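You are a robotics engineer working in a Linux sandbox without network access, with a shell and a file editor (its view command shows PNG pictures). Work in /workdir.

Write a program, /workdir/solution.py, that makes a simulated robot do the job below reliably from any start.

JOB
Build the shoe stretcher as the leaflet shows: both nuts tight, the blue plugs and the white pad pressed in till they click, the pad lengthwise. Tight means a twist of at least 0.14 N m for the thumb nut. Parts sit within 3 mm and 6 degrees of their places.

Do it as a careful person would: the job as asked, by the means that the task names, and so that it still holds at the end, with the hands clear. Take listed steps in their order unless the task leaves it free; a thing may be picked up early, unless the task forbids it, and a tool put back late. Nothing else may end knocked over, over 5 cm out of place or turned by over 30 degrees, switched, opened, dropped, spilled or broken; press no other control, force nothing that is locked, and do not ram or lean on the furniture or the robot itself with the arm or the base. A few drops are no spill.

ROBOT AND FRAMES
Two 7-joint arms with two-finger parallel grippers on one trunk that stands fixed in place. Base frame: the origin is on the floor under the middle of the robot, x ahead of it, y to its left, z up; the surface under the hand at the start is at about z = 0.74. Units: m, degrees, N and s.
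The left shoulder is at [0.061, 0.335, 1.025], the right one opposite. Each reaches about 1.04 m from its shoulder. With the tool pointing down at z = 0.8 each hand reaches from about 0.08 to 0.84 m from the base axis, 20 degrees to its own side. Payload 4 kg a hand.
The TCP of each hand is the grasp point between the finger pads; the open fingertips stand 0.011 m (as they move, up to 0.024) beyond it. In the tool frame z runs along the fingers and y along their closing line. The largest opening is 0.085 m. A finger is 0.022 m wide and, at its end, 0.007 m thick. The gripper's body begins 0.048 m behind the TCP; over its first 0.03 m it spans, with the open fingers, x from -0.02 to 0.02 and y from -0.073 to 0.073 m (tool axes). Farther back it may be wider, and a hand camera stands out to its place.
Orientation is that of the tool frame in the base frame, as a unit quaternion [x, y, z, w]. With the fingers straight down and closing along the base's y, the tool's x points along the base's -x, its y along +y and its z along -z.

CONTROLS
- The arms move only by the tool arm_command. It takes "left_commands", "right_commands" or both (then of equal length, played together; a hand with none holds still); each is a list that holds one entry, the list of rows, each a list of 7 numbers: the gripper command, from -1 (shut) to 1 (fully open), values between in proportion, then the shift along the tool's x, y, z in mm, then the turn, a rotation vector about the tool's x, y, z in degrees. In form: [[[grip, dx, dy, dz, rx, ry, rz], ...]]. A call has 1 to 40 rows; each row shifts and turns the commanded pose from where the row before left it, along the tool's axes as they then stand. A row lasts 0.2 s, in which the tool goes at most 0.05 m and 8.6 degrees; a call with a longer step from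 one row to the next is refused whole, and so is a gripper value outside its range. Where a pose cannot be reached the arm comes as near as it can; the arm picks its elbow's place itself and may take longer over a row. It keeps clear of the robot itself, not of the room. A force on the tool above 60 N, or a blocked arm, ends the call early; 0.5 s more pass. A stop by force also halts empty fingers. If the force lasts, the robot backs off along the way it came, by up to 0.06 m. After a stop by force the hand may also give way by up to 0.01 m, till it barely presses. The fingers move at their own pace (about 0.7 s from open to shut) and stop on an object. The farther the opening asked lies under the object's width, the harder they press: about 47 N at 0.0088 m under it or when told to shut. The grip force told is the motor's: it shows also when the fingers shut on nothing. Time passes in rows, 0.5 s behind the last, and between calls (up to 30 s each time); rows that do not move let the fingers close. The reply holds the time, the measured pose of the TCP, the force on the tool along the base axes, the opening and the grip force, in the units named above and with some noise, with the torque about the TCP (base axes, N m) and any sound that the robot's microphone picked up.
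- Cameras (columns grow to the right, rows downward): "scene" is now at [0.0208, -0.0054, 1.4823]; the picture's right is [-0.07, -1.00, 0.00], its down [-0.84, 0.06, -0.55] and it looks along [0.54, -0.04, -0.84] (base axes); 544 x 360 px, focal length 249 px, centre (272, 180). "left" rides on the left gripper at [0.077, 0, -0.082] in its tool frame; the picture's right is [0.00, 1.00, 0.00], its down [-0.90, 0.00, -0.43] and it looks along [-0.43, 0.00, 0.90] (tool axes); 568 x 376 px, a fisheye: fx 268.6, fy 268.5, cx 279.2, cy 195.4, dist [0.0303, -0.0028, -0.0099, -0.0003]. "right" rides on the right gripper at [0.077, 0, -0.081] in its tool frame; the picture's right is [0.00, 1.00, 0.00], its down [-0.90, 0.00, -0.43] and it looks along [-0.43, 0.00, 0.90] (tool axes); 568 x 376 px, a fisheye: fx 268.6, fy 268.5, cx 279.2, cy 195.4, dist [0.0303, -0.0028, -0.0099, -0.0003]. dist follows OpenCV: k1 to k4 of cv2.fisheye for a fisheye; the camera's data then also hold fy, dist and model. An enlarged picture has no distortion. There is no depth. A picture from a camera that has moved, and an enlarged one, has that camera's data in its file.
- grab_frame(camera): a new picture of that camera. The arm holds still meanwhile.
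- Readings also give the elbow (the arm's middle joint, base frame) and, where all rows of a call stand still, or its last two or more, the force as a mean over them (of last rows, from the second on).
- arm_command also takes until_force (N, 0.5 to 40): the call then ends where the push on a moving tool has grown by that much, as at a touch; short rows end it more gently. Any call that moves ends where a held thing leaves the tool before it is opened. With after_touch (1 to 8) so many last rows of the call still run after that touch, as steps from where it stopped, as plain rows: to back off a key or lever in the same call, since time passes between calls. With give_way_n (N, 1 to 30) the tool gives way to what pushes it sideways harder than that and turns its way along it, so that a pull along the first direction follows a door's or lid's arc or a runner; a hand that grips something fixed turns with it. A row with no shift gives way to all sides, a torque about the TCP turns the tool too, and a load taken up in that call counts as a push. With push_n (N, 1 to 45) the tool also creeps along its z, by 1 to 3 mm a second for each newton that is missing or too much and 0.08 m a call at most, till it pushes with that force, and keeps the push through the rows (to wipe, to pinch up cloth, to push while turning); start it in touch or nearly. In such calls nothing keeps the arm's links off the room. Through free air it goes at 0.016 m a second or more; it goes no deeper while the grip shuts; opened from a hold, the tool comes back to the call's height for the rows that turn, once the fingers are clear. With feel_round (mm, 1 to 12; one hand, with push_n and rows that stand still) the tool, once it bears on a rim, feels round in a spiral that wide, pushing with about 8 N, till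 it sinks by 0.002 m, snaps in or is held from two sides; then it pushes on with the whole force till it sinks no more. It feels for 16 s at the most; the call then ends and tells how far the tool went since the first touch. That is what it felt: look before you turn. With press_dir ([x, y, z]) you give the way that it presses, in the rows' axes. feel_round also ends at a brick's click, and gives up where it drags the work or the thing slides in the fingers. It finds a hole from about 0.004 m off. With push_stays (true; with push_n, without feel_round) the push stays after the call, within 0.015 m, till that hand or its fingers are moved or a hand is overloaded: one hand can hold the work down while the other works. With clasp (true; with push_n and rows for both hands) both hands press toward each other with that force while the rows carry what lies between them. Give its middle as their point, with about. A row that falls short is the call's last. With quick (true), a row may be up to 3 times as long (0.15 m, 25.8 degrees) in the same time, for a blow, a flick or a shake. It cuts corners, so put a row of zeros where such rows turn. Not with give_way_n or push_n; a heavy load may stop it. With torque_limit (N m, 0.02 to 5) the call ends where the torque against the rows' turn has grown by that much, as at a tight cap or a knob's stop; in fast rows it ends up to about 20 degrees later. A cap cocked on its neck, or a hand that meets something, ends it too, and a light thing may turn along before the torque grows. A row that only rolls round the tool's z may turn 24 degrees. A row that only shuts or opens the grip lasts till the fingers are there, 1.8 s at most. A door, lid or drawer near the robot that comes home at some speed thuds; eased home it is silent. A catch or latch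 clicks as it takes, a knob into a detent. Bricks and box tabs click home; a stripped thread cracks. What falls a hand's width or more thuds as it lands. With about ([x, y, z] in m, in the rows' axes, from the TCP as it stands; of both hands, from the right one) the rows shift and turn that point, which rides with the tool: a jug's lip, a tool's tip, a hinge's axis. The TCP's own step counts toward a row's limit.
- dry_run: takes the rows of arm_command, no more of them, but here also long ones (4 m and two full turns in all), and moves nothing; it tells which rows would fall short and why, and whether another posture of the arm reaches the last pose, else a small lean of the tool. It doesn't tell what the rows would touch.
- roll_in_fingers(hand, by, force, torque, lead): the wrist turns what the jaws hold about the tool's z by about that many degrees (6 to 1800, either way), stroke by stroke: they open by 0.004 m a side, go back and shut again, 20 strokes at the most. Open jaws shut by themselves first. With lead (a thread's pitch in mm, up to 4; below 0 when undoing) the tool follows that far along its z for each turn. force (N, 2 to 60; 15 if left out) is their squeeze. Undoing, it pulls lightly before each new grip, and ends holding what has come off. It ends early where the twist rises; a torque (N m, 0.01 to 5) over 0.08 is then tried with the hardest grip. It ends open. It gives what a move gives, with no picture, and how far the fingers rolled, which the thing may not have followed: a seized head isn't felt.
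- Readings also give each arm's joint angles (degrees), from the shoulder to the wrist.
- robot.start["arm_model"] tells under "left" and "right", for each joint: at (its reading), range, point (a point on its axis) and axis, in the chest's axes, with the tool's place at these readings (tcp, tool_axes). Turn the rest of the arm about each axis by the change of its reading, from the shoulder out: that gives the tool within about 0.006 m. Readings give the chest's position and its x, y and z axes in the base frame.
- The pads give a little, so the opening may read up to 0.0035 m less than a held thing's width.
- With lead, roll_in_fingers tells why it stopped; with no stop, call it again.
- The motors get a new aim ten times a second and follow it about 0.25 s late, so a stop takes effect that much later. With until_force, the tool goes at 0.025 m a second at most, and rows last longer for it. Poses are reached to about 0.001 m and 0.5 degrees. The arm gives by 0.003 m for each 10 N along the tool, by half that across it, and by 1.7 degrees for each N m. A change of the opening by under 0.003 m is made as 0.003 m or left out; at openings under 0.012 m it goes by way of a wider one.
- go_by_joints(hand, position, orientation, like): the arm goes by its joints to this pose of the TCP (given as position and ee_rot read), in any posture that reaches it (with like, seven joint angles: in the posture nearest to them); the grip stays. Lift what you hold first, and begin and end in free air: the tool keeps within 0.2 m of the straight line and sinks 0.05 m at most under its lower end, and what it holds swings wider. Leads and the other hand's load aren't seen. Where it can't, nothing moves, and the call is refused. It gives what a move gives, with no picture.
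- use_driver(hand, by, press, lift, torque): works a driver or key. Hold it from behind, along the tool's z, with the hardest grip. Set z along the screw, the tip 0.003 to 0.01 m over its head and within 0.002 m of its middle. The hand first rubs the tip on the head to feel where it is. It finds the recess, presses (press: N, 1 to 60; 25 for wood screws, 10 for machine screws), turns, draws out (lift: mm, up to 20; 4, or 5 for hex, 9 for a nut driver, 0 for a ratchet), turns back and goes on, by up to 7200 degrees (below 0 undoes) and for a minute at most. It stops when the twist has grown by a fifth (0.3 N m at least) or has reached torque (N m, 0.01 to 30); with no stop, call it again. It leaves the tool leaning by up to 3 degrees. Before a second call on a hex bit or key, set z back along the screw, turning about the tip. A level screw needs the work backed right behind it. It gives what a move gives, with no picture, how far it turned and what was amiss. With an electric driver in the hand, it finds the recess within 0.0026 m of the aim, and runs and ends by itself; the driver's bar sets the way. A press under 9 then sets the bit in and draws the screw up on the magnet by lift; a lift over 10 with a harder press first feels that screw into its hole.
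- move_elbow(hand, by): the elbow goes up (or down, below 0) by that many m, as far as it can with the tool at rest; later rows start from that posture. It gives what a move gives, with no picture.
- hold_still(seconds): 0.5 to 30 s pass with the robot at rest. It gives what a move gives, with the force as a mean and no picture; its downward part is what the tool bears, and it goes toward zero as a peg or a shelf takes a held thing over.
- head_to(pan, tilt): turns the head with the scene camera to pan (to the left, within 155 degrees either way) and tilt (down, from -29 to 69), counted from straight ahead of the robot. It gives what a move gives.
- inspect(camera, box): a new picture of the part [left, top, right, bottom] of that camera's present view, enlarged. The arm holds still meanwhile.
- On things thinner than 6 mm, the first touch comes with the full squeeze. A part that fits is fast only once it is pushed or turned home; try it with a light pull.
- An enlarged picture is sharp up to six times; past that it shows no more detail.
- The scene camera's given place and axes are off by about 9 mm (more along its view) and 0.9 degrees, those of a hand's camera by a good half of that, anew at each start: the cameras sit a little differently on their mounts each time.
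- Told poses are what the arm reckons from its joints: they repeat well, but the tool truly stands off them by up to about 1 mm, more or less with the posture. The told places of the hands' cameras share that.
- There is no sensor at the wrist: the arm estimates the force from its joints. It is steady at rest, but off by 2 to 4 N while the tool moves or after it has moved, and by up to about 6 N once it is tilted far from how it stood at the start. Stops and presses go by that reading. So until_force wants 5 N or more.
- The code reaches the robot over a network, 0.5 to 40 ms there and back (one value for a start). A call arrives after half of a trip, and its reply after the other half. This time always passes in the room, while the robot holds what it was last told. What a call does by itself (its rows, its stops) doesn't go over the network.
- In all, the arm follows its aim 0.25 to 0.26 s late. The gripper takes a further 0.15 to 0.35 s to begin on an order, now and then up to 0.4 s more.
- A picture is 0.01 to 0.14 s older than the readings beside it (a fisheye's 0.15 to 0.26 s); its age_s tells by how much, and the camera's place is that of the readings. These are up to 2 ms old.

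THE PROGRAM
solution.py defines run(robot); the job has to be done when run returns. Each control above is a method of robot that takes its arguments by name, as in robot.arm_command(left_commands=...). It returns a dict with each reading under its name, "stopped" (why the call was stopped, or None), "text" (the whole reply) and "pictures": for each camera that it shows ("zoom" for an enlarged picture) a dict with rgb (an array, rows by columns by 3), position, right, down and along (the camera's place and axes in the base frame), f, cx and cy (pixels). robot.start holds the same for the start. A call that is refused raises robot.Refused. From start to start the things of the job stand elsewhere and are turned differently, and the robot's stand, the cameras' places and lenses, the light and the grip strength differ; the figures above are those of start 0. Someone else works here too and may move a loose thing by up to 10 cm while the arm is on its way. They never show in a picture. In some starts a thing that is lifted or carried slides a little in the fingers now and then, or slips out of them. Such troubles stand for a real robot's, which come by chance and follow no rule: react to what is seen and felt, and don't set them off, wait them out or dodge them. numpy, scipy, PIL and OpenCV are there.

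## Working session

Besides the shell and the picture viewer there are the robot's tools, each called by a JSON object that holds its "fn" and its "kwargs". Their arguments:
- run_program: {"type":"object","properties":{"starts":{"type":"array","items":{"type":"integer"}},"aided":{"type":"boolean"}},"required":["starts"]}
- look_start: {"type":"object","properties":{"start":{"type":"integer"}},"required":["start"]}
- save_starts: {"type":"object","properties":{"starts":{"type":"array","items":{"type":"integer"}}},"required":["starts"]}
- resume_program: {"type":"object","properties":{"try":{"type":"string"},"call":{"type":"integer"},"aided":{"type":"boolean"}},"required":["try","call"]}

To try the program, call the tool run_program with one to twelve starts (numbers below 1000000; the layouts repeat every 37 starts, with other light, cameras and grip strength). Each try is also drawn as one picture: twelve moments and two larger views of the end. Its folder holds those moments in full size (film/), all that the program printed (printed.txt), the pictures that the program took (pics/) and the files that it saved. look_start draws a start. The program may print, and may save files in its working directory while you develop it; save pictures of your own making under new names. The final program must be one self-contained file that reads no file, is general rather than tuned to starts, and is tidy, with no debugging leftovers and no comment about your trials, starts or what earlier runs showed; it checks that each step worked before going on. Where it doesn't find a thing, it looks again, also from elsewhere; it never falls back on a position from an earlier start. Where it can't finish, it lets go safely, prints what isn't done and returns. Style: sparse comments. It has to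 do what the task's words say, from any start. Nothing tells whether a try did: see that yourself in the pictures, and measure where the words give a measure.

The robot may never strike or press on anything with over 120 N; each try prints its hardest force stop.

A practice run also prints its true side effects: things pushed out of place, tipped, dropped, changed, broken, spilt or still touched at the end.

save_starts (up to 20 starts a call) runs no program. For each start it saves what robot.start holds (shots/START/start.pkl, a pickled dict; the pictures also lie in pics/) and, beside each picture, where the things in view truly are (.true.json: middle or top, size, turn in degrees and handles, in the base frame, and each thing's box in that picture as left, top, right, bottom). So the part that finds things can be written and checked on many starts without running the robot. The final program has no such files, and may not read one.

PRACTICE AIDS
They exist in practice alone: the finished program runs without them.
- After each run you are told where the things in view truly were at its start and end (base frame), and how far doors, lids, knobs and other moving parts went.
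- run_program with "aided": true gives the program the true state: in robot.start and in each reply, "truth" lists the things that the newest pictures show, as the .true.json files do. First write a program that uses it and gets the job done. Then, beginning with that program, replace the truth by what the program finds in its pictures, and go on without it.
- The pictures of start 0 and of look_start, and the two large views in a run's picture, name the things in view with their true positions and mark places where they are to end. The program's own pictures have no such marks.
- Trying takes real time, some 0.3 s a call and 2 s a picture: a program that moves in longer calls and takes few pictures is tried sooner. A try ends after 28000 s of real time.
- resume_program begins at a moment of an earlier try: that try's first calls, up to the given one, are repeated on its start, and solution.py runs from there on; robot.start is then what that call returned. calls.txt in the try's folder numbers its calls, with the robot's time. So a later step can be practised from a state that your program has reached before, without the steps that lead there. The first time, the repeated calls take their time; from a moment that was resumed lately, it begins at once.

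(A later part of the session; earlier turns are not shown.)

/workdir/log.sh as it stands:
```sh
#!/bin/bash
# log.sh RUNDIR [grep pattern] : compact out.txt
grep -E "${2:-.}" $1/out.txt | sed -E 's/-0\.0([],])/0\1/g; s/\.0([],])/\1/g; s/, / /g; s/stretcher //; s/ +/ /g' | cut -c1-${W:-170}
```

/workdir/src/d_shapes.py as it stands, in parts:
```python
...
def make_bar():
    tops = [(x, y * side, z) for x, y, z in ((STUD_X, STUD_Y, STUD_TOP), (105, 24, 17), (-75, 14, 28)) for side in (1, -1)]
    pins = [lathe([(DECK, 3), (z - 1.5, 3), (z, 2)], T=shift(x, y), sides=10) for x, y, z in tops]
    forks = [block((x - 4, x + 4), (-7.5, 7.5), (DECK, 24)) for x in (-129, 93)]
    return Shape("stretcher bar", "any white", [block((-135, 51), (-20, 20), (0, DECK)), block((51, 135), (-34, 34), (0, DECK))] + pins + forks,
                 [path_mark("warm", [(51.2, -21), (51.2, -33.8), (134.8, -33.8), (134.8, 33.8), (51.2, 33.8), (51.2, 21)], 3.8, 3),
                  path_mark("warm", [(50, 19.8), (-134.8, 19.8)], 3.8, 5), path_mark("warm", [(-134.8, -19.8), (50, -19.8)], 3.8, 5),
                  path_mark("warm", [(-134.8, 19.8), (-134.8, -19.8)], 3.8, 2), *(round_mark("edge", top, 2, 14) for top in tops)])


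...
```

```bash
cd /workdir && sed -i 's/path_mark("warm"/path_mark("pale"/g' src/d_shapes.py && ./build.sh dev/rec.py; cat dev/mock.py | head -150; (timeout 560 python3 dev/mock.py 0 1 > /tmp/a.txt 2>&1 & TUMBLE=1 DROP=0.006 timeout 560 python3 dev/mock.py 11 12 13 > /tmp/b.txt 2>&1; wait); tail -n 30 /tmp/a.txt /tmp/b.txt | cut -c1-300
```

```text
2053 solution.py
"""Offline stand-in for the robot: kinematics, flat-shaded pictures, sticky grasps.  usage: mock.py SEED..."""
import sys,os,time,traceback,pickle
sys.path.insert(0,'/workdir'); os.chdir('/workdir'); from tr import things as true_things
SRC=open(os.environ.get('SOL','/workdir/solution.py')).read()
exec(compile(SRC,'/workdir/solution.py','exec'))
COL={BAR:(190,185,180),SPINDLE:(200,50,40),RACK:(170,120,70),REST:(170,120,70),CRADLE:(170,120,70),LEFT_TOE:(215,165,105),RIGHT_TOE:(215,165,105),HEEL:(215,165,105),
     PLATE:(50,48,45),PAD:(235,225,205),NUT:(160,120,20),SPACER:(175,170,165),PLUG:(30,70,150),LEAFLET:(225,215,190)}
def layout(seed):
    rng=np.random.default_rng(seed); th=[]
    def put(shape,x,y,yaw,z=0):
        T=turn(Z,yaw)@shape.rests[rng.integers(len(shape.rests)) if os.environ.get('TUMBLE') and shape is not SPINDLE else 0]; c=apply(T,shape.centre); return Thing(shape,shift(x-c[0],y-c[1],TABLE+z)@T)
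    def free(t,m): return not th or cKDTree(np.concatenate([o.cloud[:,:2] for o in th])).query(t.cloud[::5,:2])[0].min()>m
    def scatter(shape,xr,yr,yaw,m=14):
        for _ in range(500):
            t=put(shape,rng.uniform(*xr),rng.uniform(*yr),rng.uniform(*yaw))
            if free(t,m) and t.corners[:,0].min()>near+25 and min(np.linalg.norm((t.centre-shoulder(h))[:2]) for h in HANDS)<870: th.append(t); return
        raise RuntimeError(shape.name)
    near=rng.choice([220,220,270,320])
    th.append(put(LEAFLET,rng.uniform(880,1020)+near-220,rng.uniform(-150,200),rng.uniform(-15,15)))
    s=put(SPINDLE,396+near,rng.choice([-50,0,50,100,150]),-90); th+=[s,Thing(REST,s.pose@shift(0,0,-20))]
    y0=s.centre[1]; th.append(put(RACK,near+405,y0-470,0)); th.append(put(CRADLE,near+465,y0+240,90))
    scatter(BAR,(335,620) if rng.random()<.85 else (700,800),(-170,130),(0,360))
    for t in (LEFT_TOE,RIGHT_TOE): scatter(t,(490,820),(-370,-120),(-130,-50))
    scatter(HEEL,(440,890),(-140,560),(0,360)); scatter(PLATE,(560,870),(140,460),(-35,35))
    for t in (NUT,NUT,SPACER,SPACER): scatter(t,(340,920),(-60,650),(0,360))
    for t in (PAD,PLUG,PLUG,PLUG): scatter(t,(300,900),(-620,0),(0,360),8)
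    return th,near
class Mock:
    class Refused(Exception): pass
    def __init__(s,seed):
        s.things,s.near=layout(seed); s.rng=np.random.default_rng(seed+1); s.n=0; s.rows=0; s.pics=0; s.notes=[]
        s.T={'left':pointing_down([446,113,1076],180),'right':pointing_down([553,-364,990],180)}; s.w={h:OPEN for h in HANDS}; s.held={h:None for h in HANDS}
        s.mount=shift(77,0,-82)@CAMERA_AXES; s.q={'left':np.r_[[0]*6,144.],'right':np.r_[[0]*6,-153.]}
        s.start=s.reply(); s.start['pictures']={h:dict(s.cam(h),rgb=np.zeros((376,568,3),np.uint8),f=268.6,cx=279.2,cy=195.4) for h in HANDS}
        s.drop=float(os.environ.get('DROP',0))
    def cam(s,h):
        C=s.T[h]@s.mount; return dict(position=C[:3,3]/1000,right=C[:3,0],down=C[:3,1],along=C[:3,2])
    def reply(s,stopped=None,text=''):
        r=dict(stopped=stopped,text=text,clock=s.rows*.2); r['fingers rolled']=2
        for h in HANDS:
            r.update({h+'_position':s.T[h][:3,3]/1000,h+'_ee_rot':Rotation.from_matrix(s.T[h][:3,:3]).as_quat(),h+'_width':s.w[h]/1000,h+'_joint angles':s.q[h],h+'_force':[0,0,0],h+'_torque':[0,0,0],h+'_grip_force':30.0*bool(s.held[h])})
        return r
    def note(s,m):
        if m not in s.notes: s.notes.append(m)
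    def let_go(s,h):
        t,_=s.held[h]; s.held[h]=None
        if any(v and v[0] is t for v in s.held.values()): return
        bar=[o for o in s.things if o.shape is BAR][0]
        for st in STEPS:
            G=bar.pose@st.seat
            if st.shape is t.shape and np.linalg.norm((G-t.pose)[:2,3])<2 and t.pose[2,2]>.99: t.pose[:3,3]=G[:3,3]; t.seat=st.seat; return
        rest=min(t.shape.rests[-1 if t.shape is SPINDLE else 0:],key=lambda r:angle(r[2,:3],t.pose[2,:3]))
        t.pose=nudged(t.pose,np.append([0,0,0],rotvec(swing(t.pose[:3,:3]@rest[2,:3],Z))),t.centre); t.pose[2,3]=TABLE+rest[2,3]
        tree=cKDTree(np.concatenate([o.cloud[:,:2] for o in s.things if o is not t])); P=t.pose
        for k in range(300):
            if tree.query(t.cloud[::3,:2])[0].min()>3: break
            t.pose=shift(*s.rng.normal(0,3+k/2,2))@P
    def grip(s,h,w):
        if s.held[h]:
            if w>s.w[h]: s.let_go(h); s.w[h]=w
            return
        if w<s.w[h]:
            for t in s.things:
                if np.linalg.norm(t.centre-s.T[h][:3,3])>t.shape.radius+60 or t.shape in FIXTURES: continue
                p=apply(inv(s.T[h]),t.cloud if t.shape is not SPINDLE else apply(t.pose,grid(range(-100,140,3),(-4,4),[0]))); tip=fingertip(max(s.w[h]-14,w)); p=p[(abs(p[:,0])<11)&(p[:,2]<tip)&(p[:,2]>tip-37)&(abs(p[:,1])<s.w[h]/2+1)]
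                if len(p) and np.ptp(p[:,1])>w:
                    s.w[h]=np.ptp(p[:,1]); s.held[h]=(t,shift(0,-(p[:,1].max()+p[:,1].min())/2)@inv(s.T[h])@t.pose)
                    H=s.held[h][1]; a=H[1,:3].copy()
                    if len(t.shape.spins)>2 and abs(a[2])<.5: a[2]=0
                    else: a=np.where(abs(a)==abs(a).max(),a,0)
                    s.held[h]=(t,nudged(H,np.append([0,0,0],rotvec(swing(H[:3,:3]@a,Y))),np.array([0,0,tip-6]))); return
        s.w[h]=min(w,OPEN) if w<84.9 else OPEN
    def arm_command(s,left_commands=None,right_commands=None,**o):
        s.n+=1; h='left' if left_commands else 'right'; rows=(left_commands or right_commands)[0]
        assert 0<len(rows)<=40
        for r in rows:
            s.rows+=1
            assert np.linalg.norm(r[1:4])<=50 and np.linalg.norm(r[4:])<=(8.6 if np.linalg.norm(r[1:6])>1e-6 else 24),r
            s.grip(h,42.5*(r[0]+1)); T=s.T[h]@shift(*r[1:4])@turn(r[4:])
            if strain(h,T)==np.inf and s.n>4: s.note(f'unreachable {h} call {s.n}')
            else: s.q[h]=best_posture(h,T)
            s.T[h]=T
            if s.held[h]: s.held[h][0].pose=T@s.held[h][1]
            for t in s.things:
                if not any(v and v[0] is t for v in s.held.values()) and np.linalg.norm(t.centre-T[:3,3])<t.shape.radius+250 and t.shape not in (PLUG,PAD) and box_gaps(shift(0,0,2.5)@T,s.w[h],t.cloud).min()<=0: s.note(f'hit {t.shape.name} call {s.n}')
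            if s.held[h] and np.linalg.norm(r[1:4])>5 and s.rng.random()<s.drop:
                s.note(f'dropped {s.held[h][0].shape.name}'); s.let_go(h); s.w[h]=42.5*(r[0]+1); return s.reply('the held thing left the tool')
        return s.reply(text='heard: snap' if o.get('push_n',0)>10 or o.get('until_force',0)>20 else '')
    def roll_in_fingers(s,hand,**o):
        s.n+=1
        if s.held[hand]: s.T[hand]=shift(0,0,-9)@s.T[hand]; s.let_go(hand)
        s.w[hand]=30; return s.reply('the twist rose')
    def hold_still(s,**o): return s.reply()
    def go_by_joints(s,hand,position,orientation,like=None):
        s.T[hand]=shift(*np.array(position)*1000); s.T[hand][:3,:3]=Rotation.from_quat(orientation).as_matrix(); s.q[hand]=best_posture(hand,s.T[hand]); return s.reply()
    def inspect(s,camera,box):
        s.pics+=1
        a=np.tan((np.array(box).reshape(2,2)-[279.2,195.4])/268.6); f=568/(a[1]-a[0]).max(); c=284-f*a.mean(0)
        pic=dict(s.cam(camera),f=f,cx=c[0],cy=c[1],rgb=np.zeros((568,568,3),np.uint8)); v=View(pic,s.T[camera]@s.mount,s.T[camera],0); im=pic['rgb']; im[:]=(200,180,150)
        def fill(P,col):
            if ((P-v.eye)@v.camera[:3,2]).max()>5: cv2.fillConvexPoly(im,cv2.convexHull((np.clip(v.project(P),-3e4,3e4)*16).round().astype(np.int32)),col,cv2.LINE_8,4)
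        g=v.on_plane(np.stack(np.meshgrid(np.arange(568),np.arange(568)),-1),TABLE); im[(g[...,0]>s.near)&(abs(g[...,1])<700)]=(100,120,138)
        items=[]
        for t in s.things:
            for k,so in enumerate(t.shape.solids):
                col=COL[t.shape] if t.shape is not SPINDLE else (COL[SPINDLE],COL[NUT],(120,115,110),COL[NUT])[k]
                items.append((t.corners[:,2].min()+1e-3*k,apply(t.pose,so.corners),col))
            for tone,e,facing in t.shape.marks:
                if tone=='edge' and t.shape is PLATE: tone='dark'
                if tone=='edge': items.append((apply(t.pose,e[:,0])[0,2]-12,apply(t.pose,e[:,0]),(255,255,255)))
                if tone=='dark' and (v.eye-t.centre)@(t.pose[:3,:3]@facing)>0: items.append((t.corners[:,2].min()+.1,apply(t.pose,e[:,0]),(90,60,35) if len(e)==20 else (35,22,12)))
        for _,P,col in sorted(items,key=lambda i:i[0]): fill(P,col)
        for b in gripper_boxes(s.w[camera])[:10]: fill(apply(s.T[camera],grid(*b.T)),(30,28,26))
        pic['rgb']=np.clip(cv2.GaussianBlur(im,(0,0),.8)+s.rng.normal(0,1.5,(568,568,1)),0,255).astype(np.uint8)
        if os.environ.get('PICS'): cv2.imwrite(f'{s.pics:03d}.png',pic['rgb'][...,::-1])
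        return dict(pictures=dict(zoom=pic))
Hand.find_mount=lambda self:True
if __name__=='__main__':
    for seed in map(int,sys.argv[1:]):
        d=f'/tmp/mock/{seed}'; os.system(f'rm -rf {d}; mkdir -p {d}'); os.chdir(d); m=Mock(seed); t=time.time(); _CALLS[0]=_N[0]=0
        try: run(m)
        except Exception: print(''.join(traceback.format_exc().splitlines(True)[-7:]))
        print(seed,f'{time.time()-t:.0f}s calls',m.n,'rows',m.rows,'pics',m.pics,'fitted',sum(t.seat is not None for t in m.things),m.notes[:8],flush=True)
==> /tmp/a.txt <==
The shoe stretcher is built.
0 54s calls 319 rows 3123 pics 85 fitted 13 []
The shoe stretcher is built.
1 52s calls 351 rows 3350 pics 92 fitted 13 []

==> /tmp/b.txt <==
The shoe stretcher is built.
11 144s calls 442 rows 4183 pics 127 fitted 13 ['dropped left toe half', 'dropped right toe half', 'dropped link plate']
The shoe stretcher is built.
12 183s calls 495 rows 4782 pics 139 fitted 13 ['dropped left toe half', 'dropped right toe half', 'dropped pressure plug']
Gave up: the thumb nut lies otherwise than thought. Not fitted: thumb nut, pressure plug, pressure plug, pressure plug, instep pad.
13 218s calls 600 rows 5868 pics 233 fitted 8 ['dropped stretcher bar', 'dropped right toe half', 'dropped spacer ring', 'unreachable left call 279', 'unreachable left call 280', 'dropped thumb nut', 'unreachable left call 360', 'unreachable left call 361']
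```

```bash
cd /workdir; rm -rf src_v3; cp -r src src_v3; grep -v travel /tmp/mock/13/out.txt | tail -n 40 | cut -c1-200
```

```text
  grasp 18.0 14 30.0
!! TROUBLE 15 the fingers missed the thumb nut 750
  as thought 0.67
confirm thumb nut [207, 208] [0.1, -0.0, 0.1, -174.7, -43.4, 0.0] 0.87
searched; missing []
  as thought 0.78
confirm thumb nut [209, 210] [-0.0, 0.0, -0.0, -0.0, 0.0, -0.0] 0.78
pick left thumb nut [822.63 273.06 745.99] lean 15.0 carry 14 [0.0, 0.0, -0.0, 0.0, 0.0, 0.0] None
  grasp 18.0 14 30.0
!! TROUBLE 16 the fingers missed the thumb nut 767
  as thought 0.78
confirm thumb nut [213, 214] [0.0, -0.0, 0.1, -180.0, 0.0, -0.0] 0.94
searched; missing []
  as thought 0.78
confirm thumb nut [215, 216] [0.0, 0.0, -0.0, 0.0, 0.0, -0.0] 0.78
pick left thumb nut [827.9  269.76 745.99] lean 15.0 carry 14 [0.0, -0.0, -0.0, -0.0, 0.0, -0.0] None
  grasp 18.1 14 30.0
!! TROUBLE 17 the fingers missed the thumb nut 784
  as thought 0.65
confirm thumb nut [219, 220] [0.1, 0.0, 0.1, -178.7, -21.9, 0.0] 0.85
searched; missing []
  as thought 0.78
confirm thumb nut [221, 222] [-0.0, 0.0, 0.0, -0.0, 0.0, -0.0] 0.78
pick left thumb nut [834.08 269.76 745.99] lean 15.0 carry 14 [-0.0, -0.0, 0.0, -0.0, 0.0, 0.0] None
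  grasp 17.9 14 30.0
!! TROUBLE 18 the fingers missed the thumb nut 801
  as thought 0.67
confirm thumb nut [225, 226] [0.1, 0.1, 0.1, -180.0, -0.0, -0.0] 0.85
searched; missing []
  as thought 0.78
confirm thumb nut [227, 228] [-0.0, 0.0, 0.0, 0.0, 0.0, 0.0] 0.78
pick left thumb nut [839.49 266.64 745.99] lean 15.0 carry 14 [-0.0, 0.0, 0.0, 0.0, -0.0, 0.0] None
  grasp 18.1 14 30.0
!! TROUBLE 19 the fingers missed the thumb nut 818
  as thought 0.85
confirm thumb nut [231, 232] [0.4, -0.0, -0.0, 0.0, -0.0, 14.0] 0.92
searched; missing []
  as thought 0.15
confirm thumb nut [233] [0.0, -0.1, 0.0, -174.4, -44.6, -0.0] 0.87
!! TROUBLE 20 the thumb nut lies otherwise than thought 830
```

{"fn": "run_program", "kwargs": {"starts": [55,54,82,3,6,78,9,10]}}

```text
start 55: the program ran to its end; ended at 1535 s after 527 calls; force stops 0; side effects: none; picture: runs/046_start55/film.png
truly, at the start (base frame, m): stretcher bar middle [0.435, 0.025, 0.771], turned 66.0 degrees; stretcher spindle middle [0.616, 0.05, 0.76], turned -90.0 degrees; left toe half middle [0.694, -0.226, 0.757], turned -95.0 degrees; right toe half middle [0.616, -0.26, 0.757], turned -85.0 degrees; heel block middle [0.478, 0.259, 0.763], turned -24.0 degrees; link plate middle [0.736, 0.301, 0.742], turned 29.0 degrees; spacer ring middle [0.417, 0.189, 0.744], turned 118.0 degrees; spacer ring middle [0.641, 0.422, 0.744], turned -117.0 degrees; thumb nut middle [0.748, 0.147, 0.746], turned 7.0 degrees; thumb nut middle [0.473, 0.4, 0.746], turned -155.0 degrees; pressure plug middle [0.487, -0.155, 0.748], turned -96.0 degrees; pressure plug middle [0.648, -0.524, 0.748], turned 140.0 degrees; pressure plug middle [0.475, -0.425, 0.748], turned -105.0 degrees; instep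 pad middle [0.75, -0.268, 0.752], turned 5.0 degrees
truly, at the end (base frame, m): stretcher bar middle [0.387, -0.102, 0.771], turned 84.0 degrees; stretcher spindle middle [0.385, -0.118, 0.755], turned 84.0 degrees; left toe half middle [0.371, 0.031, 0.761], turned 86.0 degrees; right toe half middle [0.428, 0.026, 0.761], turned 83.0 degrees; heel block middle [0.379, -0.18, 0.767], turned 86.0 degrees; link plate middle [0.393, -0.037, 0.788], turned 84.0 degrees; spacer ring middle [0.37, -0.035, 0.782], turned -165.0 degrees; spacer ring middle [0.417, -0.04, 0.782], turned -86.0 degrees; thumb nut middle [0.417, -0.039, 0.797], turned 37.0 degrees; thumb nut middle [0.369, -0.035, 0.797], turned -158.0 degrees; pressure plug middle [0.369, 0.032, 0.781], turned -179.0 degrees; pressure plug middle [0.379, 0.069, 0.78], turned -64.0 degrees; pressure plug middle [0.427, 0.068, 0.781], turned -76.0 degrees; instep pad middle [0.427, 0.024, 0.781], turned 84.0 degrees
The shoe stretcher is built.

start 54: the program ran to its end; ended at 1290 s after 437 calls; force stops 0; side effects: none; picture: runs/046_start54/film.png
truly, at the start (base frame, m): stretcher bar middle [0.382, 0.074, 0.771], turned -59.0 degrees; stretcher spindle middle [0.616, 0.1, 0.76], turned -90.0 degrees; left toe half middle [0.705, -0.235, 0.757], turned -93.0 degrees; right toe half middle [0.616, -0.255, 0.757], turned -85.0 degrees; heel block middle [0.688, 0.554, 0.763], turned 132.0 degrees; link plate middle [0.766, 0.343, 0.742], turned -24.0 degrees; spacer ring middle [0.353, 0.439, 0.744], turned -75.0 degrees; spacer ring middle [0.699, 0.457, 0.744], turned -37.0 degrees; thumb nut middle [0.46, 0.279, 0.746], turned 31.0 degrees; thumb nut middle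 [0.571, 0.353, 0.746], turned -58.0 degrees; pressure plug middle [0.583, -0.432, 0.748], turned -141.0 degrees; pressure plug middle [0.359, -0.131, 0.748], turned 144.0 degrees; pressure plug middle [0.699, -0.04, 0.748], turned -162.0 degrees; instep pad middle [0.492, -0.242, 0.752], turned 81.0 degrees
truly, at the end (base frame, m): stretcher bar middle [0.408, 0.15, 0.771], turned -85.0 degrees; stretcher spindle middle [0.406, 0.163, 0.755], turned -85.0 degrees; left toe half middle [0.446, 0.021, 0.761], turned -84.0 degrees; right toe half middle [0.39, 0.017, 0.761], turned -86.0 degrees; heel block middle [0.402, 0.227, 0.767], turned -86.0 degrees; link plate middle [0.413, 0.085, 0.788], turned 94.0 degrees; spacer ring middle [0.389, 0.083, 0.782], turned 115.0 degrees; spacer ring middle [0.437, 0.087, 0.782], turned -172.0 degrees; thumb nut middle [0.389, 0.083, 0.797], turned -116.0 degrees; thumb nut middle [0.437, 0.087, 0.797], turned 158.0 degrees; pressure plug middle [0.449, 0.022, 0.78], turned 56.0 degrees; pressure plug middle [0.445, -0.017, 0.781], turned 54.0 degrees; pressure plug middle [0.399, -0.024, 0.78], turned 46.0 degrees; instep pad middle [0.39, 0.019, 0.781], turned 94.0 degrees
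The shoe stretcher is built.

start 82: the program ran to its end; ended at 1284 s after 438 calls; force stops 0; side effects: none; picture: runs/046_start82/film.png
truly, at the start (base frame, m): stretcher bar middle [0.387, -0.013, 0.771], turned 119.0 degrees; stretcher spindle middle [0.616, 0.0, 0.76], turned -90.0 degrees; left toe half middle [0.779, -0.286, 0.757], turned -92.0 degrees; right toe half middle [0.534, -0.201, 0.757], turned -97.0 degrees; heel block middle [0.709, 0.436, 0.763], turned -164.0 degrees; link plate middle [0.565, 0.232, 0.742], turned 13.0 degrees; spacer ring middle [0.544, 0.323, 0.744], turned -93.0 degrees; spacer ring middle [0.661, 0.149, 0.744], turned -94.0 degrees; thumb nut middle [0.53, 0.081, 0.746], turned 18.0 degrees; thumb nut middle [0.542, 0.124, 0.746], turned -16.0 degrees; pressure plug middle [0.456, -0.301, 0.748], turned -152.0 degrees; pressure plug middle [0.712, -0.368, 0.748], turned 166.0 degrees; pressure plug middle [0.478, -0.563, 0.748], turned 166.0 degrees; instep pad middle [0.898, -0.328, 0.752], turned 107.0 degrees
truly, at the end (base frame, m): stretcher bar middle [0.381, -0.025, 0.771], turned 84.0 degrees; stretcher spindle middle [0.379, -0.039, 0.755], turned 84.0 degrees; left toe half middle [0.366, 0.108, 0.761], turned 86.0 degrees; right toe half middle [0.423, 0.103, 0.761], turned 83.0 degrees; heel block middle [0.373, -0.102, 0.767], turned 86.0 degrees; link plate middle [0.389, 0.04, 0.788], turned 84.0 degrees; spacer ring middle [0.412, 0.037, 0.782], turned -38.0 degrees; spacer ring middle [0.365, 0.042, 0.782], turned -31.0 degrees; thumb nut middle [0.412, 0.037, 0.797], turned 75.0 degrees; thumb nut middle [0.364, 0.043, 0.797], turned 5.0 degrees; pressure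 plug middle [0.422, 0.145, 0.78], turned -138.0 degrees; pressure plug middle [0.364, 0.108, 0.78], turned -133.0 degrees; pressure plug middle [0.375, 0.146, 0.78], turned -148.0 degrees; instep pad middle [0.423, 0.101, 0.781], turned -97.0 degrees
The shoe stretcher is built.

start 3: the program ran to its end; ended at 1288 s after 426 calls; force stops 0; side effects: none; picture: runs/046_start3/film.png
truly, at the start (base frame, m): stretcher bar middle [0.4, -0.025, 0.771], turned -66.0 degrees; stretcher spindle middle [0.616, 0.051, 0.76], turned -90.0 degrees; left toe half middle [0.612, -0.243, 0.757], turned -77.0 degrees; right toe half middle [0.53, -0.232, 0.757], turned -92.0 degrees; heel block middle [0.543, 0.404, 0.763], turned 25.0 degrees; link plate middle [0.628, 0.331, 0.742], turned -1.0 degrees; spacer ring middle [0.54, 0.158, 0.744], turned 122.0 degrees; spacer ring middle [0.551, 0.259, 0.744], turned 33.0 degrees; thumb nut middle [0.755, 0.39, 0.746], turned -64.0 degrees; thumb nut middle [0.716, 0.113, 0.746], turned 28.0 degrees; pressure plug middle [0.473, -0.235, 0.748], turned 97.0 degrees; pressure plug middle [0.777, -0.229, 0.748], turned -120.0 degrees; instep pad middle [0.621, -0.535, 0.752], turned 105.0 degrees
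truly, at the end (base frame, m): stretcher bar middle [0.385, 0.028, 0.771], turned -93.0 degrees; stretcher spindle middle [0.386, 0.043, 0.755], turned -93.0 degrees; left toe half middle [0.406, -0.104, 0.761], turned -92.0 degrees; right toe half middle [0.349, -0.101, 0.761], turned -94.0 degrees; heel block middle [0.39, 0.106, 0.767], turned -93.0 degrees; link plate middle [0.382, -0.036, 0.788], turned -93.0 degrees; spacer ring middle [0.358, -0.036, 0.782], turned 4.0 degrees; spacer ring middle [0.405, -0.038, 0.782], turned -89.0 degrees; thumb nut middle [0.358, -0.035, 0.797], turned -6.0 degrees; thumb nut middle [0.406, -0.038, 0.797], turned 149.0 degrees; pressure plug middle [0.399, -0.142, 0.78], turned 102.0 degrees; pressure plug middle [0.409, -0.104, 0.78], turned 82.0 degrees; pressure plug middle [0.353, -0.143, 0.78], turned 98.0 degrees; instep pad middle [0.35, -0.099, 0.781], turned -94.0 degrees
The shoe stretcher is built.

start 6: the program ran to its end; ended at 1646 s after 615 calls; force stops 0; side effects: none; picture: runs/046_start6/film.png
truly, at the start (base frame, m): stretcher bar middle [0.498, -0.04, 0.771], turned -131.0 degrees; stretcher spindle middle [0.666, 0.051, 0.76], turned -90.0 degrees; left toe half middle [0.77, -0.227, 0.757], turned -55.0 degrees; right toe half middle [0.66, -0.289, 0.757], turned -83.0 degrees; heel block middle [0.739, 0.106, 0.763], turned 145.0 degrees; link plate middle [0.628, 0.302, 0.742], turned -13.0 degrees; spacer ring middle [0.553, 0.166, 0.744], turned 117.0 degrees; spacer ring middle [0.589, 0.398, 0.744], turned 97.0 degrees; thumb nut middle [0.612, 0.156, 0.746], turned 2.0 degrees; thumb nut middle [0.728, 0.23, 0.746], turned 66.0 degrees; pressure plug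 middle [0.703, -0.503, 0.748], turned -119.0 degrees; pressure plug middle [0.46, -0.199, 0.748], turned -50.0 degrees; pressure plug middle [0.569, -0.267, 0.748], turned -179.0 degrees; instep pad middle [0.582, -0.243, 0.752], turned 12.0 degrees
truly, at the end (base frame, m): stretcher bar middle [0.462, 0.093, 0.771], turned -92.0 degrees; stretcher spindle middle [0.462, 0.108, 0.755], turned -92.0 degrees; left toe half middle [0.486, -0.038, 0.761], turned -90.0 degrees; right toe half middle [0.429, -0.037, 0.761], turned -93.0 degrees; heel block middle [0.465, 0.171, 0.767], turned -92.0 degrees; link plate middle [0.46, 0.029, 0.788], turned -92.0 degrees; spacer ring middle [0.436, 0.029, 0.782], turned 6.0 degrees; spacer ring middle [0.484, 0.027, 0.782], turned -43.0 degrees; thumb nut middle [0.484, 0.028, 0.797], turned -142.0 degrees; thumb nut middle [0.436, 0.029, 0.797], turned 122.0 degrees; pressure plug middle [0.434, -0.08, 0.781], turned 49.0 degrees; pressure plug middle [0.481, -0.076, 0.78], turned 63.0 degrees; pressure plug middle [0.489, -0.038, 0.78], turned 42.0 degrees; instep pad middle [0.43, -0.035, 0.781], turned -93.0 degrees
The shoe stretcher is built.

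start 78: the program ran to its end; ended at 1412 s after 487 calls; force stops 0; side effects: none; picture: runs/046_start78/film.png
truly, at the start (base frame, m): stretcher bar middle [0.406, 0.012, 0.771], turned -170.0 degrees; stretcher spindle middle [0.616, 0.05, 0.76], turned -90.0 degrees; left toe half middle [0.68, -0.276, 0.757], turned -90.0 degrees; right toe half middle [0.609, -0.225, 0.757], turned -77.0 degrees; heel block middle [0.714, 0.069, 0.763], turned -2.0 degrees; link plate middle [0.813, 0.195, 0.742], turned 22.0 degrees; spacer ring middle [0.695, 0.15, 0.744], turned 145.0 degrees; spacer ring middle [0.738, 0.178, 0.744], turned -15.0 degrees; thumb nut middle [0.436, 0.315, 0.746], turned -68.0 degrees; thumb nut middle [0.589, 0.333, 0.746], turned 100.0 degrees; pressure plug middle [0.832, -0.426, 0.748], turned -37.0 degrees; pressure plug middle [0.422, -0.171, 0.748], turned -119.0 degrees; pressure plug middle [0.767, -0.333, 0.748], turned -72.0 degrees; instep pad middle [0.705, -0.12, 0.752], turned -75.0 degrees
truly, at the end (base frame, m): stretcher bar middle [0.494, 0.093, 0.771], turned -106.0 degrees; stretcher spindle middle [0.497, 0.106, 0.755], turned -106.0 degrees; left toe half middle [0.486, -0.041, 0.761], turned -104.0 degrees; right toe half middle [0.432, -0.026, 0.761], turned -106.0 degrees; heel block middle [0.515, 0.169, 0.767], turned -106.0 degrees; link plate middle [0.476, 0.031, 0.788], turned -106.0 degrees; spacer ring middle [0.499, 0.024, 0.782], turned 5.0 degrees; spacer ring middle [0.453, 0.038, 0.782], turned -171.0 degrees; thumb nut middle [0.453, 0.037, 0.797], turned -18.0 degrees; thumb nut middle [0.499, 0.024, 0.797], turned -77.0 degrees; pressure plug middle [0.427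, -0.068, 0.78], turned 71.0 degrees; pressure plug middle [0.489, -0.041, 0.78], turned 57.0 degrees; pressure plug middle [0.471, -0.076, 0.78], turned 65.0 degrees; instep pad middle [0.433, -0.024, 0.781], turned 75.0 degrees
The shoe stretcher is built.

start 9: the program ran to its end; ended at 1303 s after 444 calls; force stops 0; side effects: none; picture: runs/046_start9/film.png
truly, at the start (base frame, m): stretcher bar middle [0.478, -0.129, 0.771], turned 110.0 degrees; stretcher spindle middle [0.616, -0.05, 0.76], turned -90.0 degrees; left toe half middle [0.718, -0.263, 0.757], turned -93.0 degrees; right toe half middle [0.599, -0.391, 0.757], turned -92.0 degrees; heel block middle [0.62, 0.177, 0.763], turned -178.0 degrees; link plate middle [0.735, 0.134, 0.742], turned -31.0 degrees; spacer ring middle [0.487, 0.089, 0.744], turned -157.0 degrees; spacer ring middle [0.684, 0.087, 0.744], turned -50.0 degrees; thumb nut middle [0.531, 0.155, 0.746], turned 148.0 degrees; thumb nut middle [0.765, 0.265, 0.746], turned 113.0 degrees; pressure plug middle [0.521, -0.314, 0.748], turned -140.0 degrees; pressure plug middle [0.675, -0.603, 0.748], turned -179.0 degrees; pressure plug middle [0.507, -0.405, 0.748], turned -117.0 degrees; instep pad middle [0.417, -0.356, 0.752], turned -105.0 degrees
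truly, at the end (base frame, m): stretcher bar middle [0.378, -0.079, 0.771], turned 84.0 degrees; stretcher spindle middle [0.377, -0.094, 0.755], turned 84.0 degrees; left toe half middle [0.364, 0.054, 0.761], turned 85.0 degrees; right toe half middle [0.42, 0.048, 0.761], turned 83.0 degrees; heel block middle [0.37, -0.157, 0.767], turned 85.0 degrees; link plate middle [0.385, -0.015, 0.788], turned -97.0 degrees; spacer ring middle [0.361, -0.012, 0.782], turned -77.0 degrees; spacer ring middle [0.409, -0.017, 0.782], turned -119.0 degrees; thumb nut middle [0.362, -0.012, 0.797], turned 166.0 degrees; thumb nut middle [0.409, -0.017, 0.797], turned 142.0 degrees; pressure plug middle [0.373, 0.092, 0.78], turned -111.0 degrees; pressure plug middle [0.418, 0.09, 0.78], turned -81.0 degrees; pressure plug middle [0.361, 0.054, 0.78], turned -106.0 degrees; instep pad middle [0.419, 0.046, 0.781], turned 84.0 degrees
The shoe stretcher is built.

start 10: the program ran to its end; ended at 1790 s after 670 calls; force stops 0; side effects: none; picture: runs/046_start10/film.png
truly, at the start (base frame, m): stretcher bar middle [0.606, 0.125, 0.771], turned -90.0 degrees; stretcher spindle middle [0.716, 0.05, 0.76], turned -90.0 degrees; left toe half middle [0.69, -0.299, 0.757], turned -110.0 degrees; right toe half middle [0.594, -0.266, 0.757], turned -93.0 degrees; heel block middle [0.881, 0.276, 0.763], turned -114.0 degrees; link plate middle [0.67, 0.163, 0.742], turned 1.0 degrees; spacer ring middle [0.709, 0.381, 0.744], turned 8.0 degrees; spacer ring middle [0.538, 0.409, 0.744], turned 169.0 degrees; thumb nut middle [0.612, 0.327, 0.746], turned 125.0 degrees; thumb nut middle [0.677, 0.468, 0.746], turned -99.0 degrees; pressure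 plug middle [0.658, -0.458, 0.748], turned -9.0 degrees; pressure plug middle [0.856, -0.245, 0.748], turned 167.0 degrees; pressure plug middle [0.806, -0.243, 0.748], turned 18.0 degrees; instep pad middle [0.619, -0.038, 0.752], turned -162.0 degrees
truly, at the end (base frame, m): stretcher bar middle [0.499, 0.12, 0.771], turned -81.0 degrees; stretcher spindle middle [0.496, 0.136, 0.755], turned -81.0 degrees; left toe half middle [0.546, -0.005, 0.761], turned -81.0 degrees; right toe half middle [0.49, -0.014, 0.761], turned -82.0 degrees; heel block middle [0.487, 0.197, 0.767], turned -82.0 degrees; link plate middle [0.509, 0.056, 0.788], turned 99.0 degrees; spacer ring middle [0.533, 0.059, 0.782], turned -46.0 degrees; spacer ring middle [0.485, 0.052, 0.782], turned 30.0 degrees; thumb nut middle [0.485, 0.052, 0.797], turned -18.0 degrees; thumb nut middle [0.532, 0.059, 0.797], turned 105.0 degrees; pressure plug middle [0.502, -0.055, 0.78], turned 103.0 degrees; pressure plug middle [0.547, -0.043, 0.78], turned 120.0 degrees; pressure plug middle [0.549, -0.004, 0.78], turned 115.0 degrees; instep pad middle [0.491, -0.012, 0.781], turned -82.0 degrees
The shoe stretcher is built.
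```

```bash
cd /workdir; cat dev/sum.sh; for d in runs/046_start*; do echo "#### $d"; grep -E "TROUBLE|STOP|untwist|thud|crack|leant" $d/out.txt | cut -c1-170; done
```

```text
#!/bin/bash
for d in "$@"; do echo "-- $d"; W=120 /workdir/log.sh $d 'TROUBLE|^pick|survey; |>> .*(thud|leant|untwist|nothing)' | sed -E 's/\[[^]]*\] (lean|None)/\1/g; s/pick //; s/ None//; s/^(l|r)(eft|ight)/\1/; s/ lean 0.0//; s/ 14$//; s/ half| block| ring|pressure |instep |thumb |link |TROUBLE |the //g' | head -${N:-60} | tr '\n' ';' | cut -c1-${C:-1500}; echo; done
#### runs/046_start10
   >> STOP left 81 stopped in row 8 (left hand): the held thing left the tool; the commanded pose is now the measured one
!! TROUBLE 1 the heel block slipped out of the fingers 81
   >> STOP left 274 stopped in row 15 (left hand): the held thing left the tool; the commanded pose is now the measured one
!! TROUBLE 1 the spacer ring slipped out of the fingers 274
seated [-0.3  0.7 -0.3] [ 0.1  0.1 -0.3] [ 0.  -0.9  1.1] STOP
#### runs/046_start3
seated [-0.1  0.4 -0. ] [-0.1 -0.2  0.1] [-0.8  1.1  2.4] STOP
#### runs/046_start54
!! TROUBLE 1 the left toe half lies otherwise than thought 88
!! TROUBLE 2 the left toe half lies otherwise than thought 94
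#### runs/046_start55
   >> STOP left 54 stopped in row 5 (left hand): the held thing left the tool; the commanded pose is now the measured one
!! TROUBLE 1 the stretcher spindle slipped out of the fingers 54
!! TROUBLE 1 the fingers missed the spacer ring 170
   >> STOP left 241 stopped in row 8 (left hand): the held thing left the tool; the commanded pose is now the measured one
!! TROUBLE 1 the link plate slipped out of the fingers 241
   >> STOP right 471 stopped in row 3 (right hand): the held thing left the tool; the commanded pose is now the measured one
!! TROUBLE 1 the instep pad slipped out of the fingers 471
#### runs/046_start6
!! TROUBLE 1 the heel block is not where it was 65
   >> STOP left 332 stopped in row 1 (left hand): the held thing left the tool; the commanded pose is now the measured one
!! TROUBLE 1 the thumb nut slipped out of the fingers 332
#### runs/046_start78
steady [ 0.9 -0.5  7.8] [-0.2 -0.   0.1] [2.  0.5 2.5] STOP
steady [-0.1 -0.1  8. ] [-0.2 -0.1  0.2] [ 0.2 -0.5  1.3] STOP
!! TROUBLE 1 the fingers did not get astride the stretcher 315
steady [0.5 0.4 7.9] [-0.1 -0.   0.1] [ 0.6 -1.   2.4] STOP
#### runs/046_start82
#### runs/046_start9
```

View /workdir/runs/046_start10/film.png

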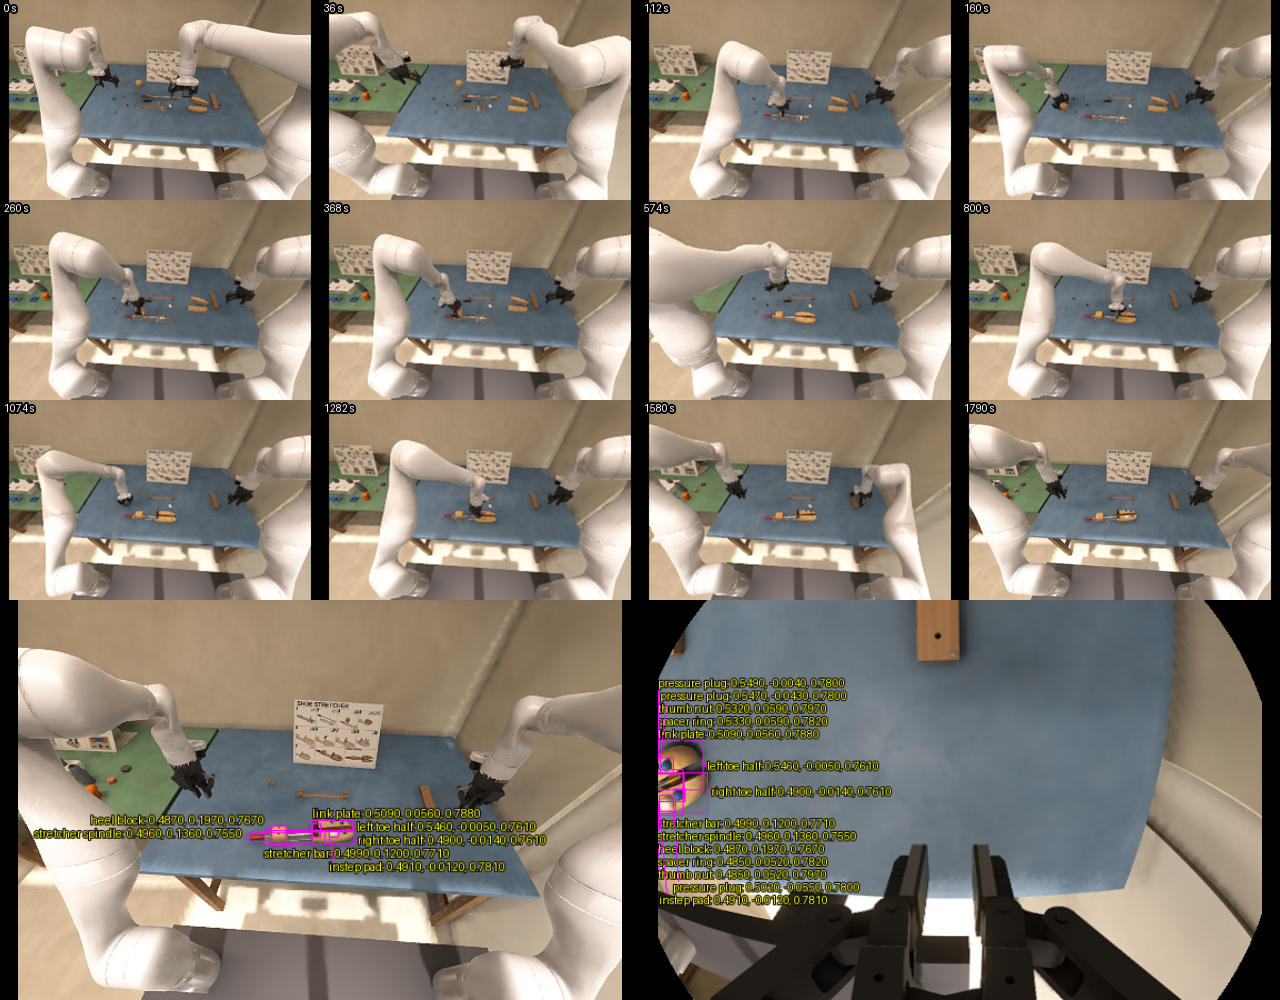

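```bash
cd /workdir; grep -B7 -A5 -m1 "^steady" runs/046_start78/out.txt | cut -c1-230; grep -h "^steady" runs/04[26]_start*/out.txt | cut -c1-80 | awk '{printf "%s %s %s %s | ", $2,$3,$4,$5}'; echo; echo ---- 54; grep -v travel runs/046_start54/out.txt | sed -n '/checkpoint 2 /,/grasp/p' | cut -c1-200; echo ---- 55;  grep -v travel runs/046_start55/out.txt | sed -n '/checkpoint 4 /,/checkpoint 5 /p' | cut -c1-200 | head -40; for d in runs/046_start*; do echo $d $(awk '/^== checkpoint/{printf "%d ", n; n=0} /^aimed/{n++} END{print n}' $d/out.txt); done
```

```text
roll 3.5 None ['fingers rolled: 540.0', 'strokes: 4']
roll 1.3 None ['fingers rolled: 850.0', 'strokes: 6']
roll 0.6 the twist at the wrist rose to the torque asked for ['fingers rolled: 759.0', 'strokes: 7']
work 65 [-2.0, 0.2, 0.0, -0.0, -0.0, -1.1] 0.86
height 65 [0.0, 0.0, 0.2, -0.0, 0.0, -0.1] 0.98 2.3 0.98
   travel right [0.4, -0.3, 0.4, -0.1, -0.1, 0.1] [ 13.  34.   0. 114. -54.  32. -66.] [  1.  35. -17. 113. -39.  25. -80.]
work 66 [-0.0, 0.0, 0.0, -0.0, -0.0, -0.0] 0.88
steady [ 0.9 -0.5  7.8] [-0.2 -0.   0.1] [2.  0.5 2.5] STOP
tight True ['fingers rolled: 55.0', 'strokes: 2']
tight True ['fingers rolled: 1.0', 'strokes: 2']
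== checkpoint 8 call 289 1374s
   travel right [-0.7, -0.1, -0.4, 0.2, -0.3, -0.5] [-12.  27.   3.  90.  -2.  63.  15.] [-26.  28. -19.  89.  10.  64.   5.]
   travel left [1.4, 0.2, -0.3, 0.2, -0.0, 0.0] [  3.  30.   2. 118.  -1.  32.   1.] [-12.  31. -19. 118.  18.  34. -17.]
[ 0.2 -0.2 -0.5] | [0.3 0. 0.3] [ | [-0.3 0.1 0.7] [-0. | [ 0.1 -0. 0. | [-0.4 -0.2 0.6] [0.2 | [-0.6 -0.4 -0.3] [ | [ 0.3 0.7 -0.4] | [-0.8 0.4 -0. ] | [0.4 0.2 7.8] [-0.4 | [-0.4 -0.5 8.3] [-0. | [-0.5 0.9 0.4] [ | [0.2 0.5 7.4] [-0.2 | [-0. 0.7 0.1] [-0.2 | [ 0.5 -0. -0.6] | [ 0.1 0.2 -0.7] | [-0.1 0. -0.6] [ | [ 0. -0.9 -0.2] | [ 0.6 -0.3 0.1] | [-0.5 0.8 0.1] [-0.1 | [ 0.9 0.2 -1. | [-0.1 0.6 -0.3] [0.3 | [ 0.7 0.3 -0.5] | [-0.1 0. 0.6] [-0. | [ 0.1 -0.4 0.3] | [ 0.9 -0.5 7.8] | [-0.1 -0.1 8. ] | [0.5 0.4 7.9] [-0.1 | [-0.2 -0. 0. ] | [1. 0.3 0.8] [ | [ 0.4 -0.4 0.3] | [0.3 0.6 0.2] [ | 
---- 54
== checkpoint 2 call 85 203s
  as thought 0.09
confirm left toe half [27] [23.3, 89.6, 3.3, -139.4, -0.2, 111.0] 0.56
!! TROUBLE 1 the left toe half lies otherwise than thought 88
searched; missing []
  as thought 0.37
confirm left toe half [28, 29] [-0.3, -13.3, -3.4, 138.4, 2.5, -110.2] 1.0
!! TROUBLE 2 the left toe half lies otherwise than thought 94
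searched; missing []
  as thought 1.0
confirm left toe half [30] [-0.6, -0.7, 0.0, 0.0, -0.0, -0.0] 1.0
pick right left toe half [ 727.46 -159.38  757.08] lean 0.0 fit 14 [-0.1, -0.0, -0.7, 0.2, 0.0, 0.0] None
  grasp 38.8 39 44.7
---- 55
== checkpoint 4 call 164 599s
  as thought 1.0
confirm spacer ring [40] [-3.1, 0.2, -0.1, -0.0, -0.0, -0.0] 1.0
pick left spacer ring [639.43 419.84 744.01] lean 0.0 fit 14 [-0.4, 0.4, -0.3, -0.3, 0.1, -0.1] None
  grasp 0.0 16 33.8
!! TROUBLE 1 the fingers missed the spacer ring 170
  as thought 0.91
confirm link plate [41, 42] [-0.9, -0.8, -0.3, 0.0, 0.0, -0.2] 0.91
  as thought 1.0
confirm thumb nut [41] [-1.3, -1.3, 0.0, -0.0, -0.0, 0.0] 1.0
  as thought 0.85
confirm thumb nut [41] [-0.7, -2.0, -0.1, -0.0, 0.0, -0.0] 0.85
  as thought 1.0
confirm spacer ring [43, 44] [1.0, 2.0, 0.1, -0.0, 0.0, 0.0] 1.0
searched; missing []
  as thought 1.0
confirm spacer ring [45] [-1.9, 1.8, -0.1, 0.0, -0.0, 0.0] 1.0
pick right spacer ring [416.47 189.47 744.02] lean 0.0 fit 14 [0.2, 0.5, -0.1, -0.1, -0.2, -0.4] None
  grasp 14.7 16 41.6
hold spacer ring 46 kept [0.4, 0.0, -0.3, -0.0, 0.0, -0.2] 0.95 slid [-1.3, 0.0, 1.9, -0.0, -2.2, -0.1] 0.95
work 47 [0.3, 0.4, 0.0, -0.0, 0.0, -0.4] 0.73
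find_work 48 [-0.4, 0.3, 0.1, 0.0, 0.0, -0.2] 0.8
aimed (0, 0) [0. 0.]
  sinks -0.6 [0.2 0.2 0.2]
  lowered 0.3 [-0.9 -0.4  4.8] []
seated [ 0.4 -0.7  0.3] [ 0.1 -0.1 -0.1] [-0.4  0.9  4.8] 
work 49 [-0.5, 1.0, 0.0, 0.0, 0.0, 0.5] 0.75
height 49 [0.7, -0.0, 0.1, 0.0, 0.1, -0.1] 0.98 2.5 0.97
  press 12 810.0 [-1.2 -1.7 11.3] []
  press 16 809.9 [-2.  -2.5 15.8] []
pressed spacer ring -0.4 False [-0.3 -0.6  5. ]
== checkpoint 5 call 210 749s
runs/046_start10 0 0 1 9 1 1 5 1 1 1 1 1 6 2 3
runs/046_start3 0 0 1 1 1 1 1 1 1 3 1 1 1 1 1
runs/046_start54 0 0 1 1 1 1 1 2 1 1 1 1 1 1 1
runs/046_start55 0 0 1 2 1 1 1 1 1 1 1 1 1 1 1
runs/046_start6 0 0 1 1 1 2 5 1 3 7 1 1 1 5 1
runs/046_start78 0 0 1 1 3 1 1 1 1 1 1 1 2 1 3
runs/046_start82 0 0 1 1 1 1 1 1 1 1 1 1 1 1 1
runs/046_start9 0 0 1 3 1 1 1 1 1 3 1 1 1 1 1
```

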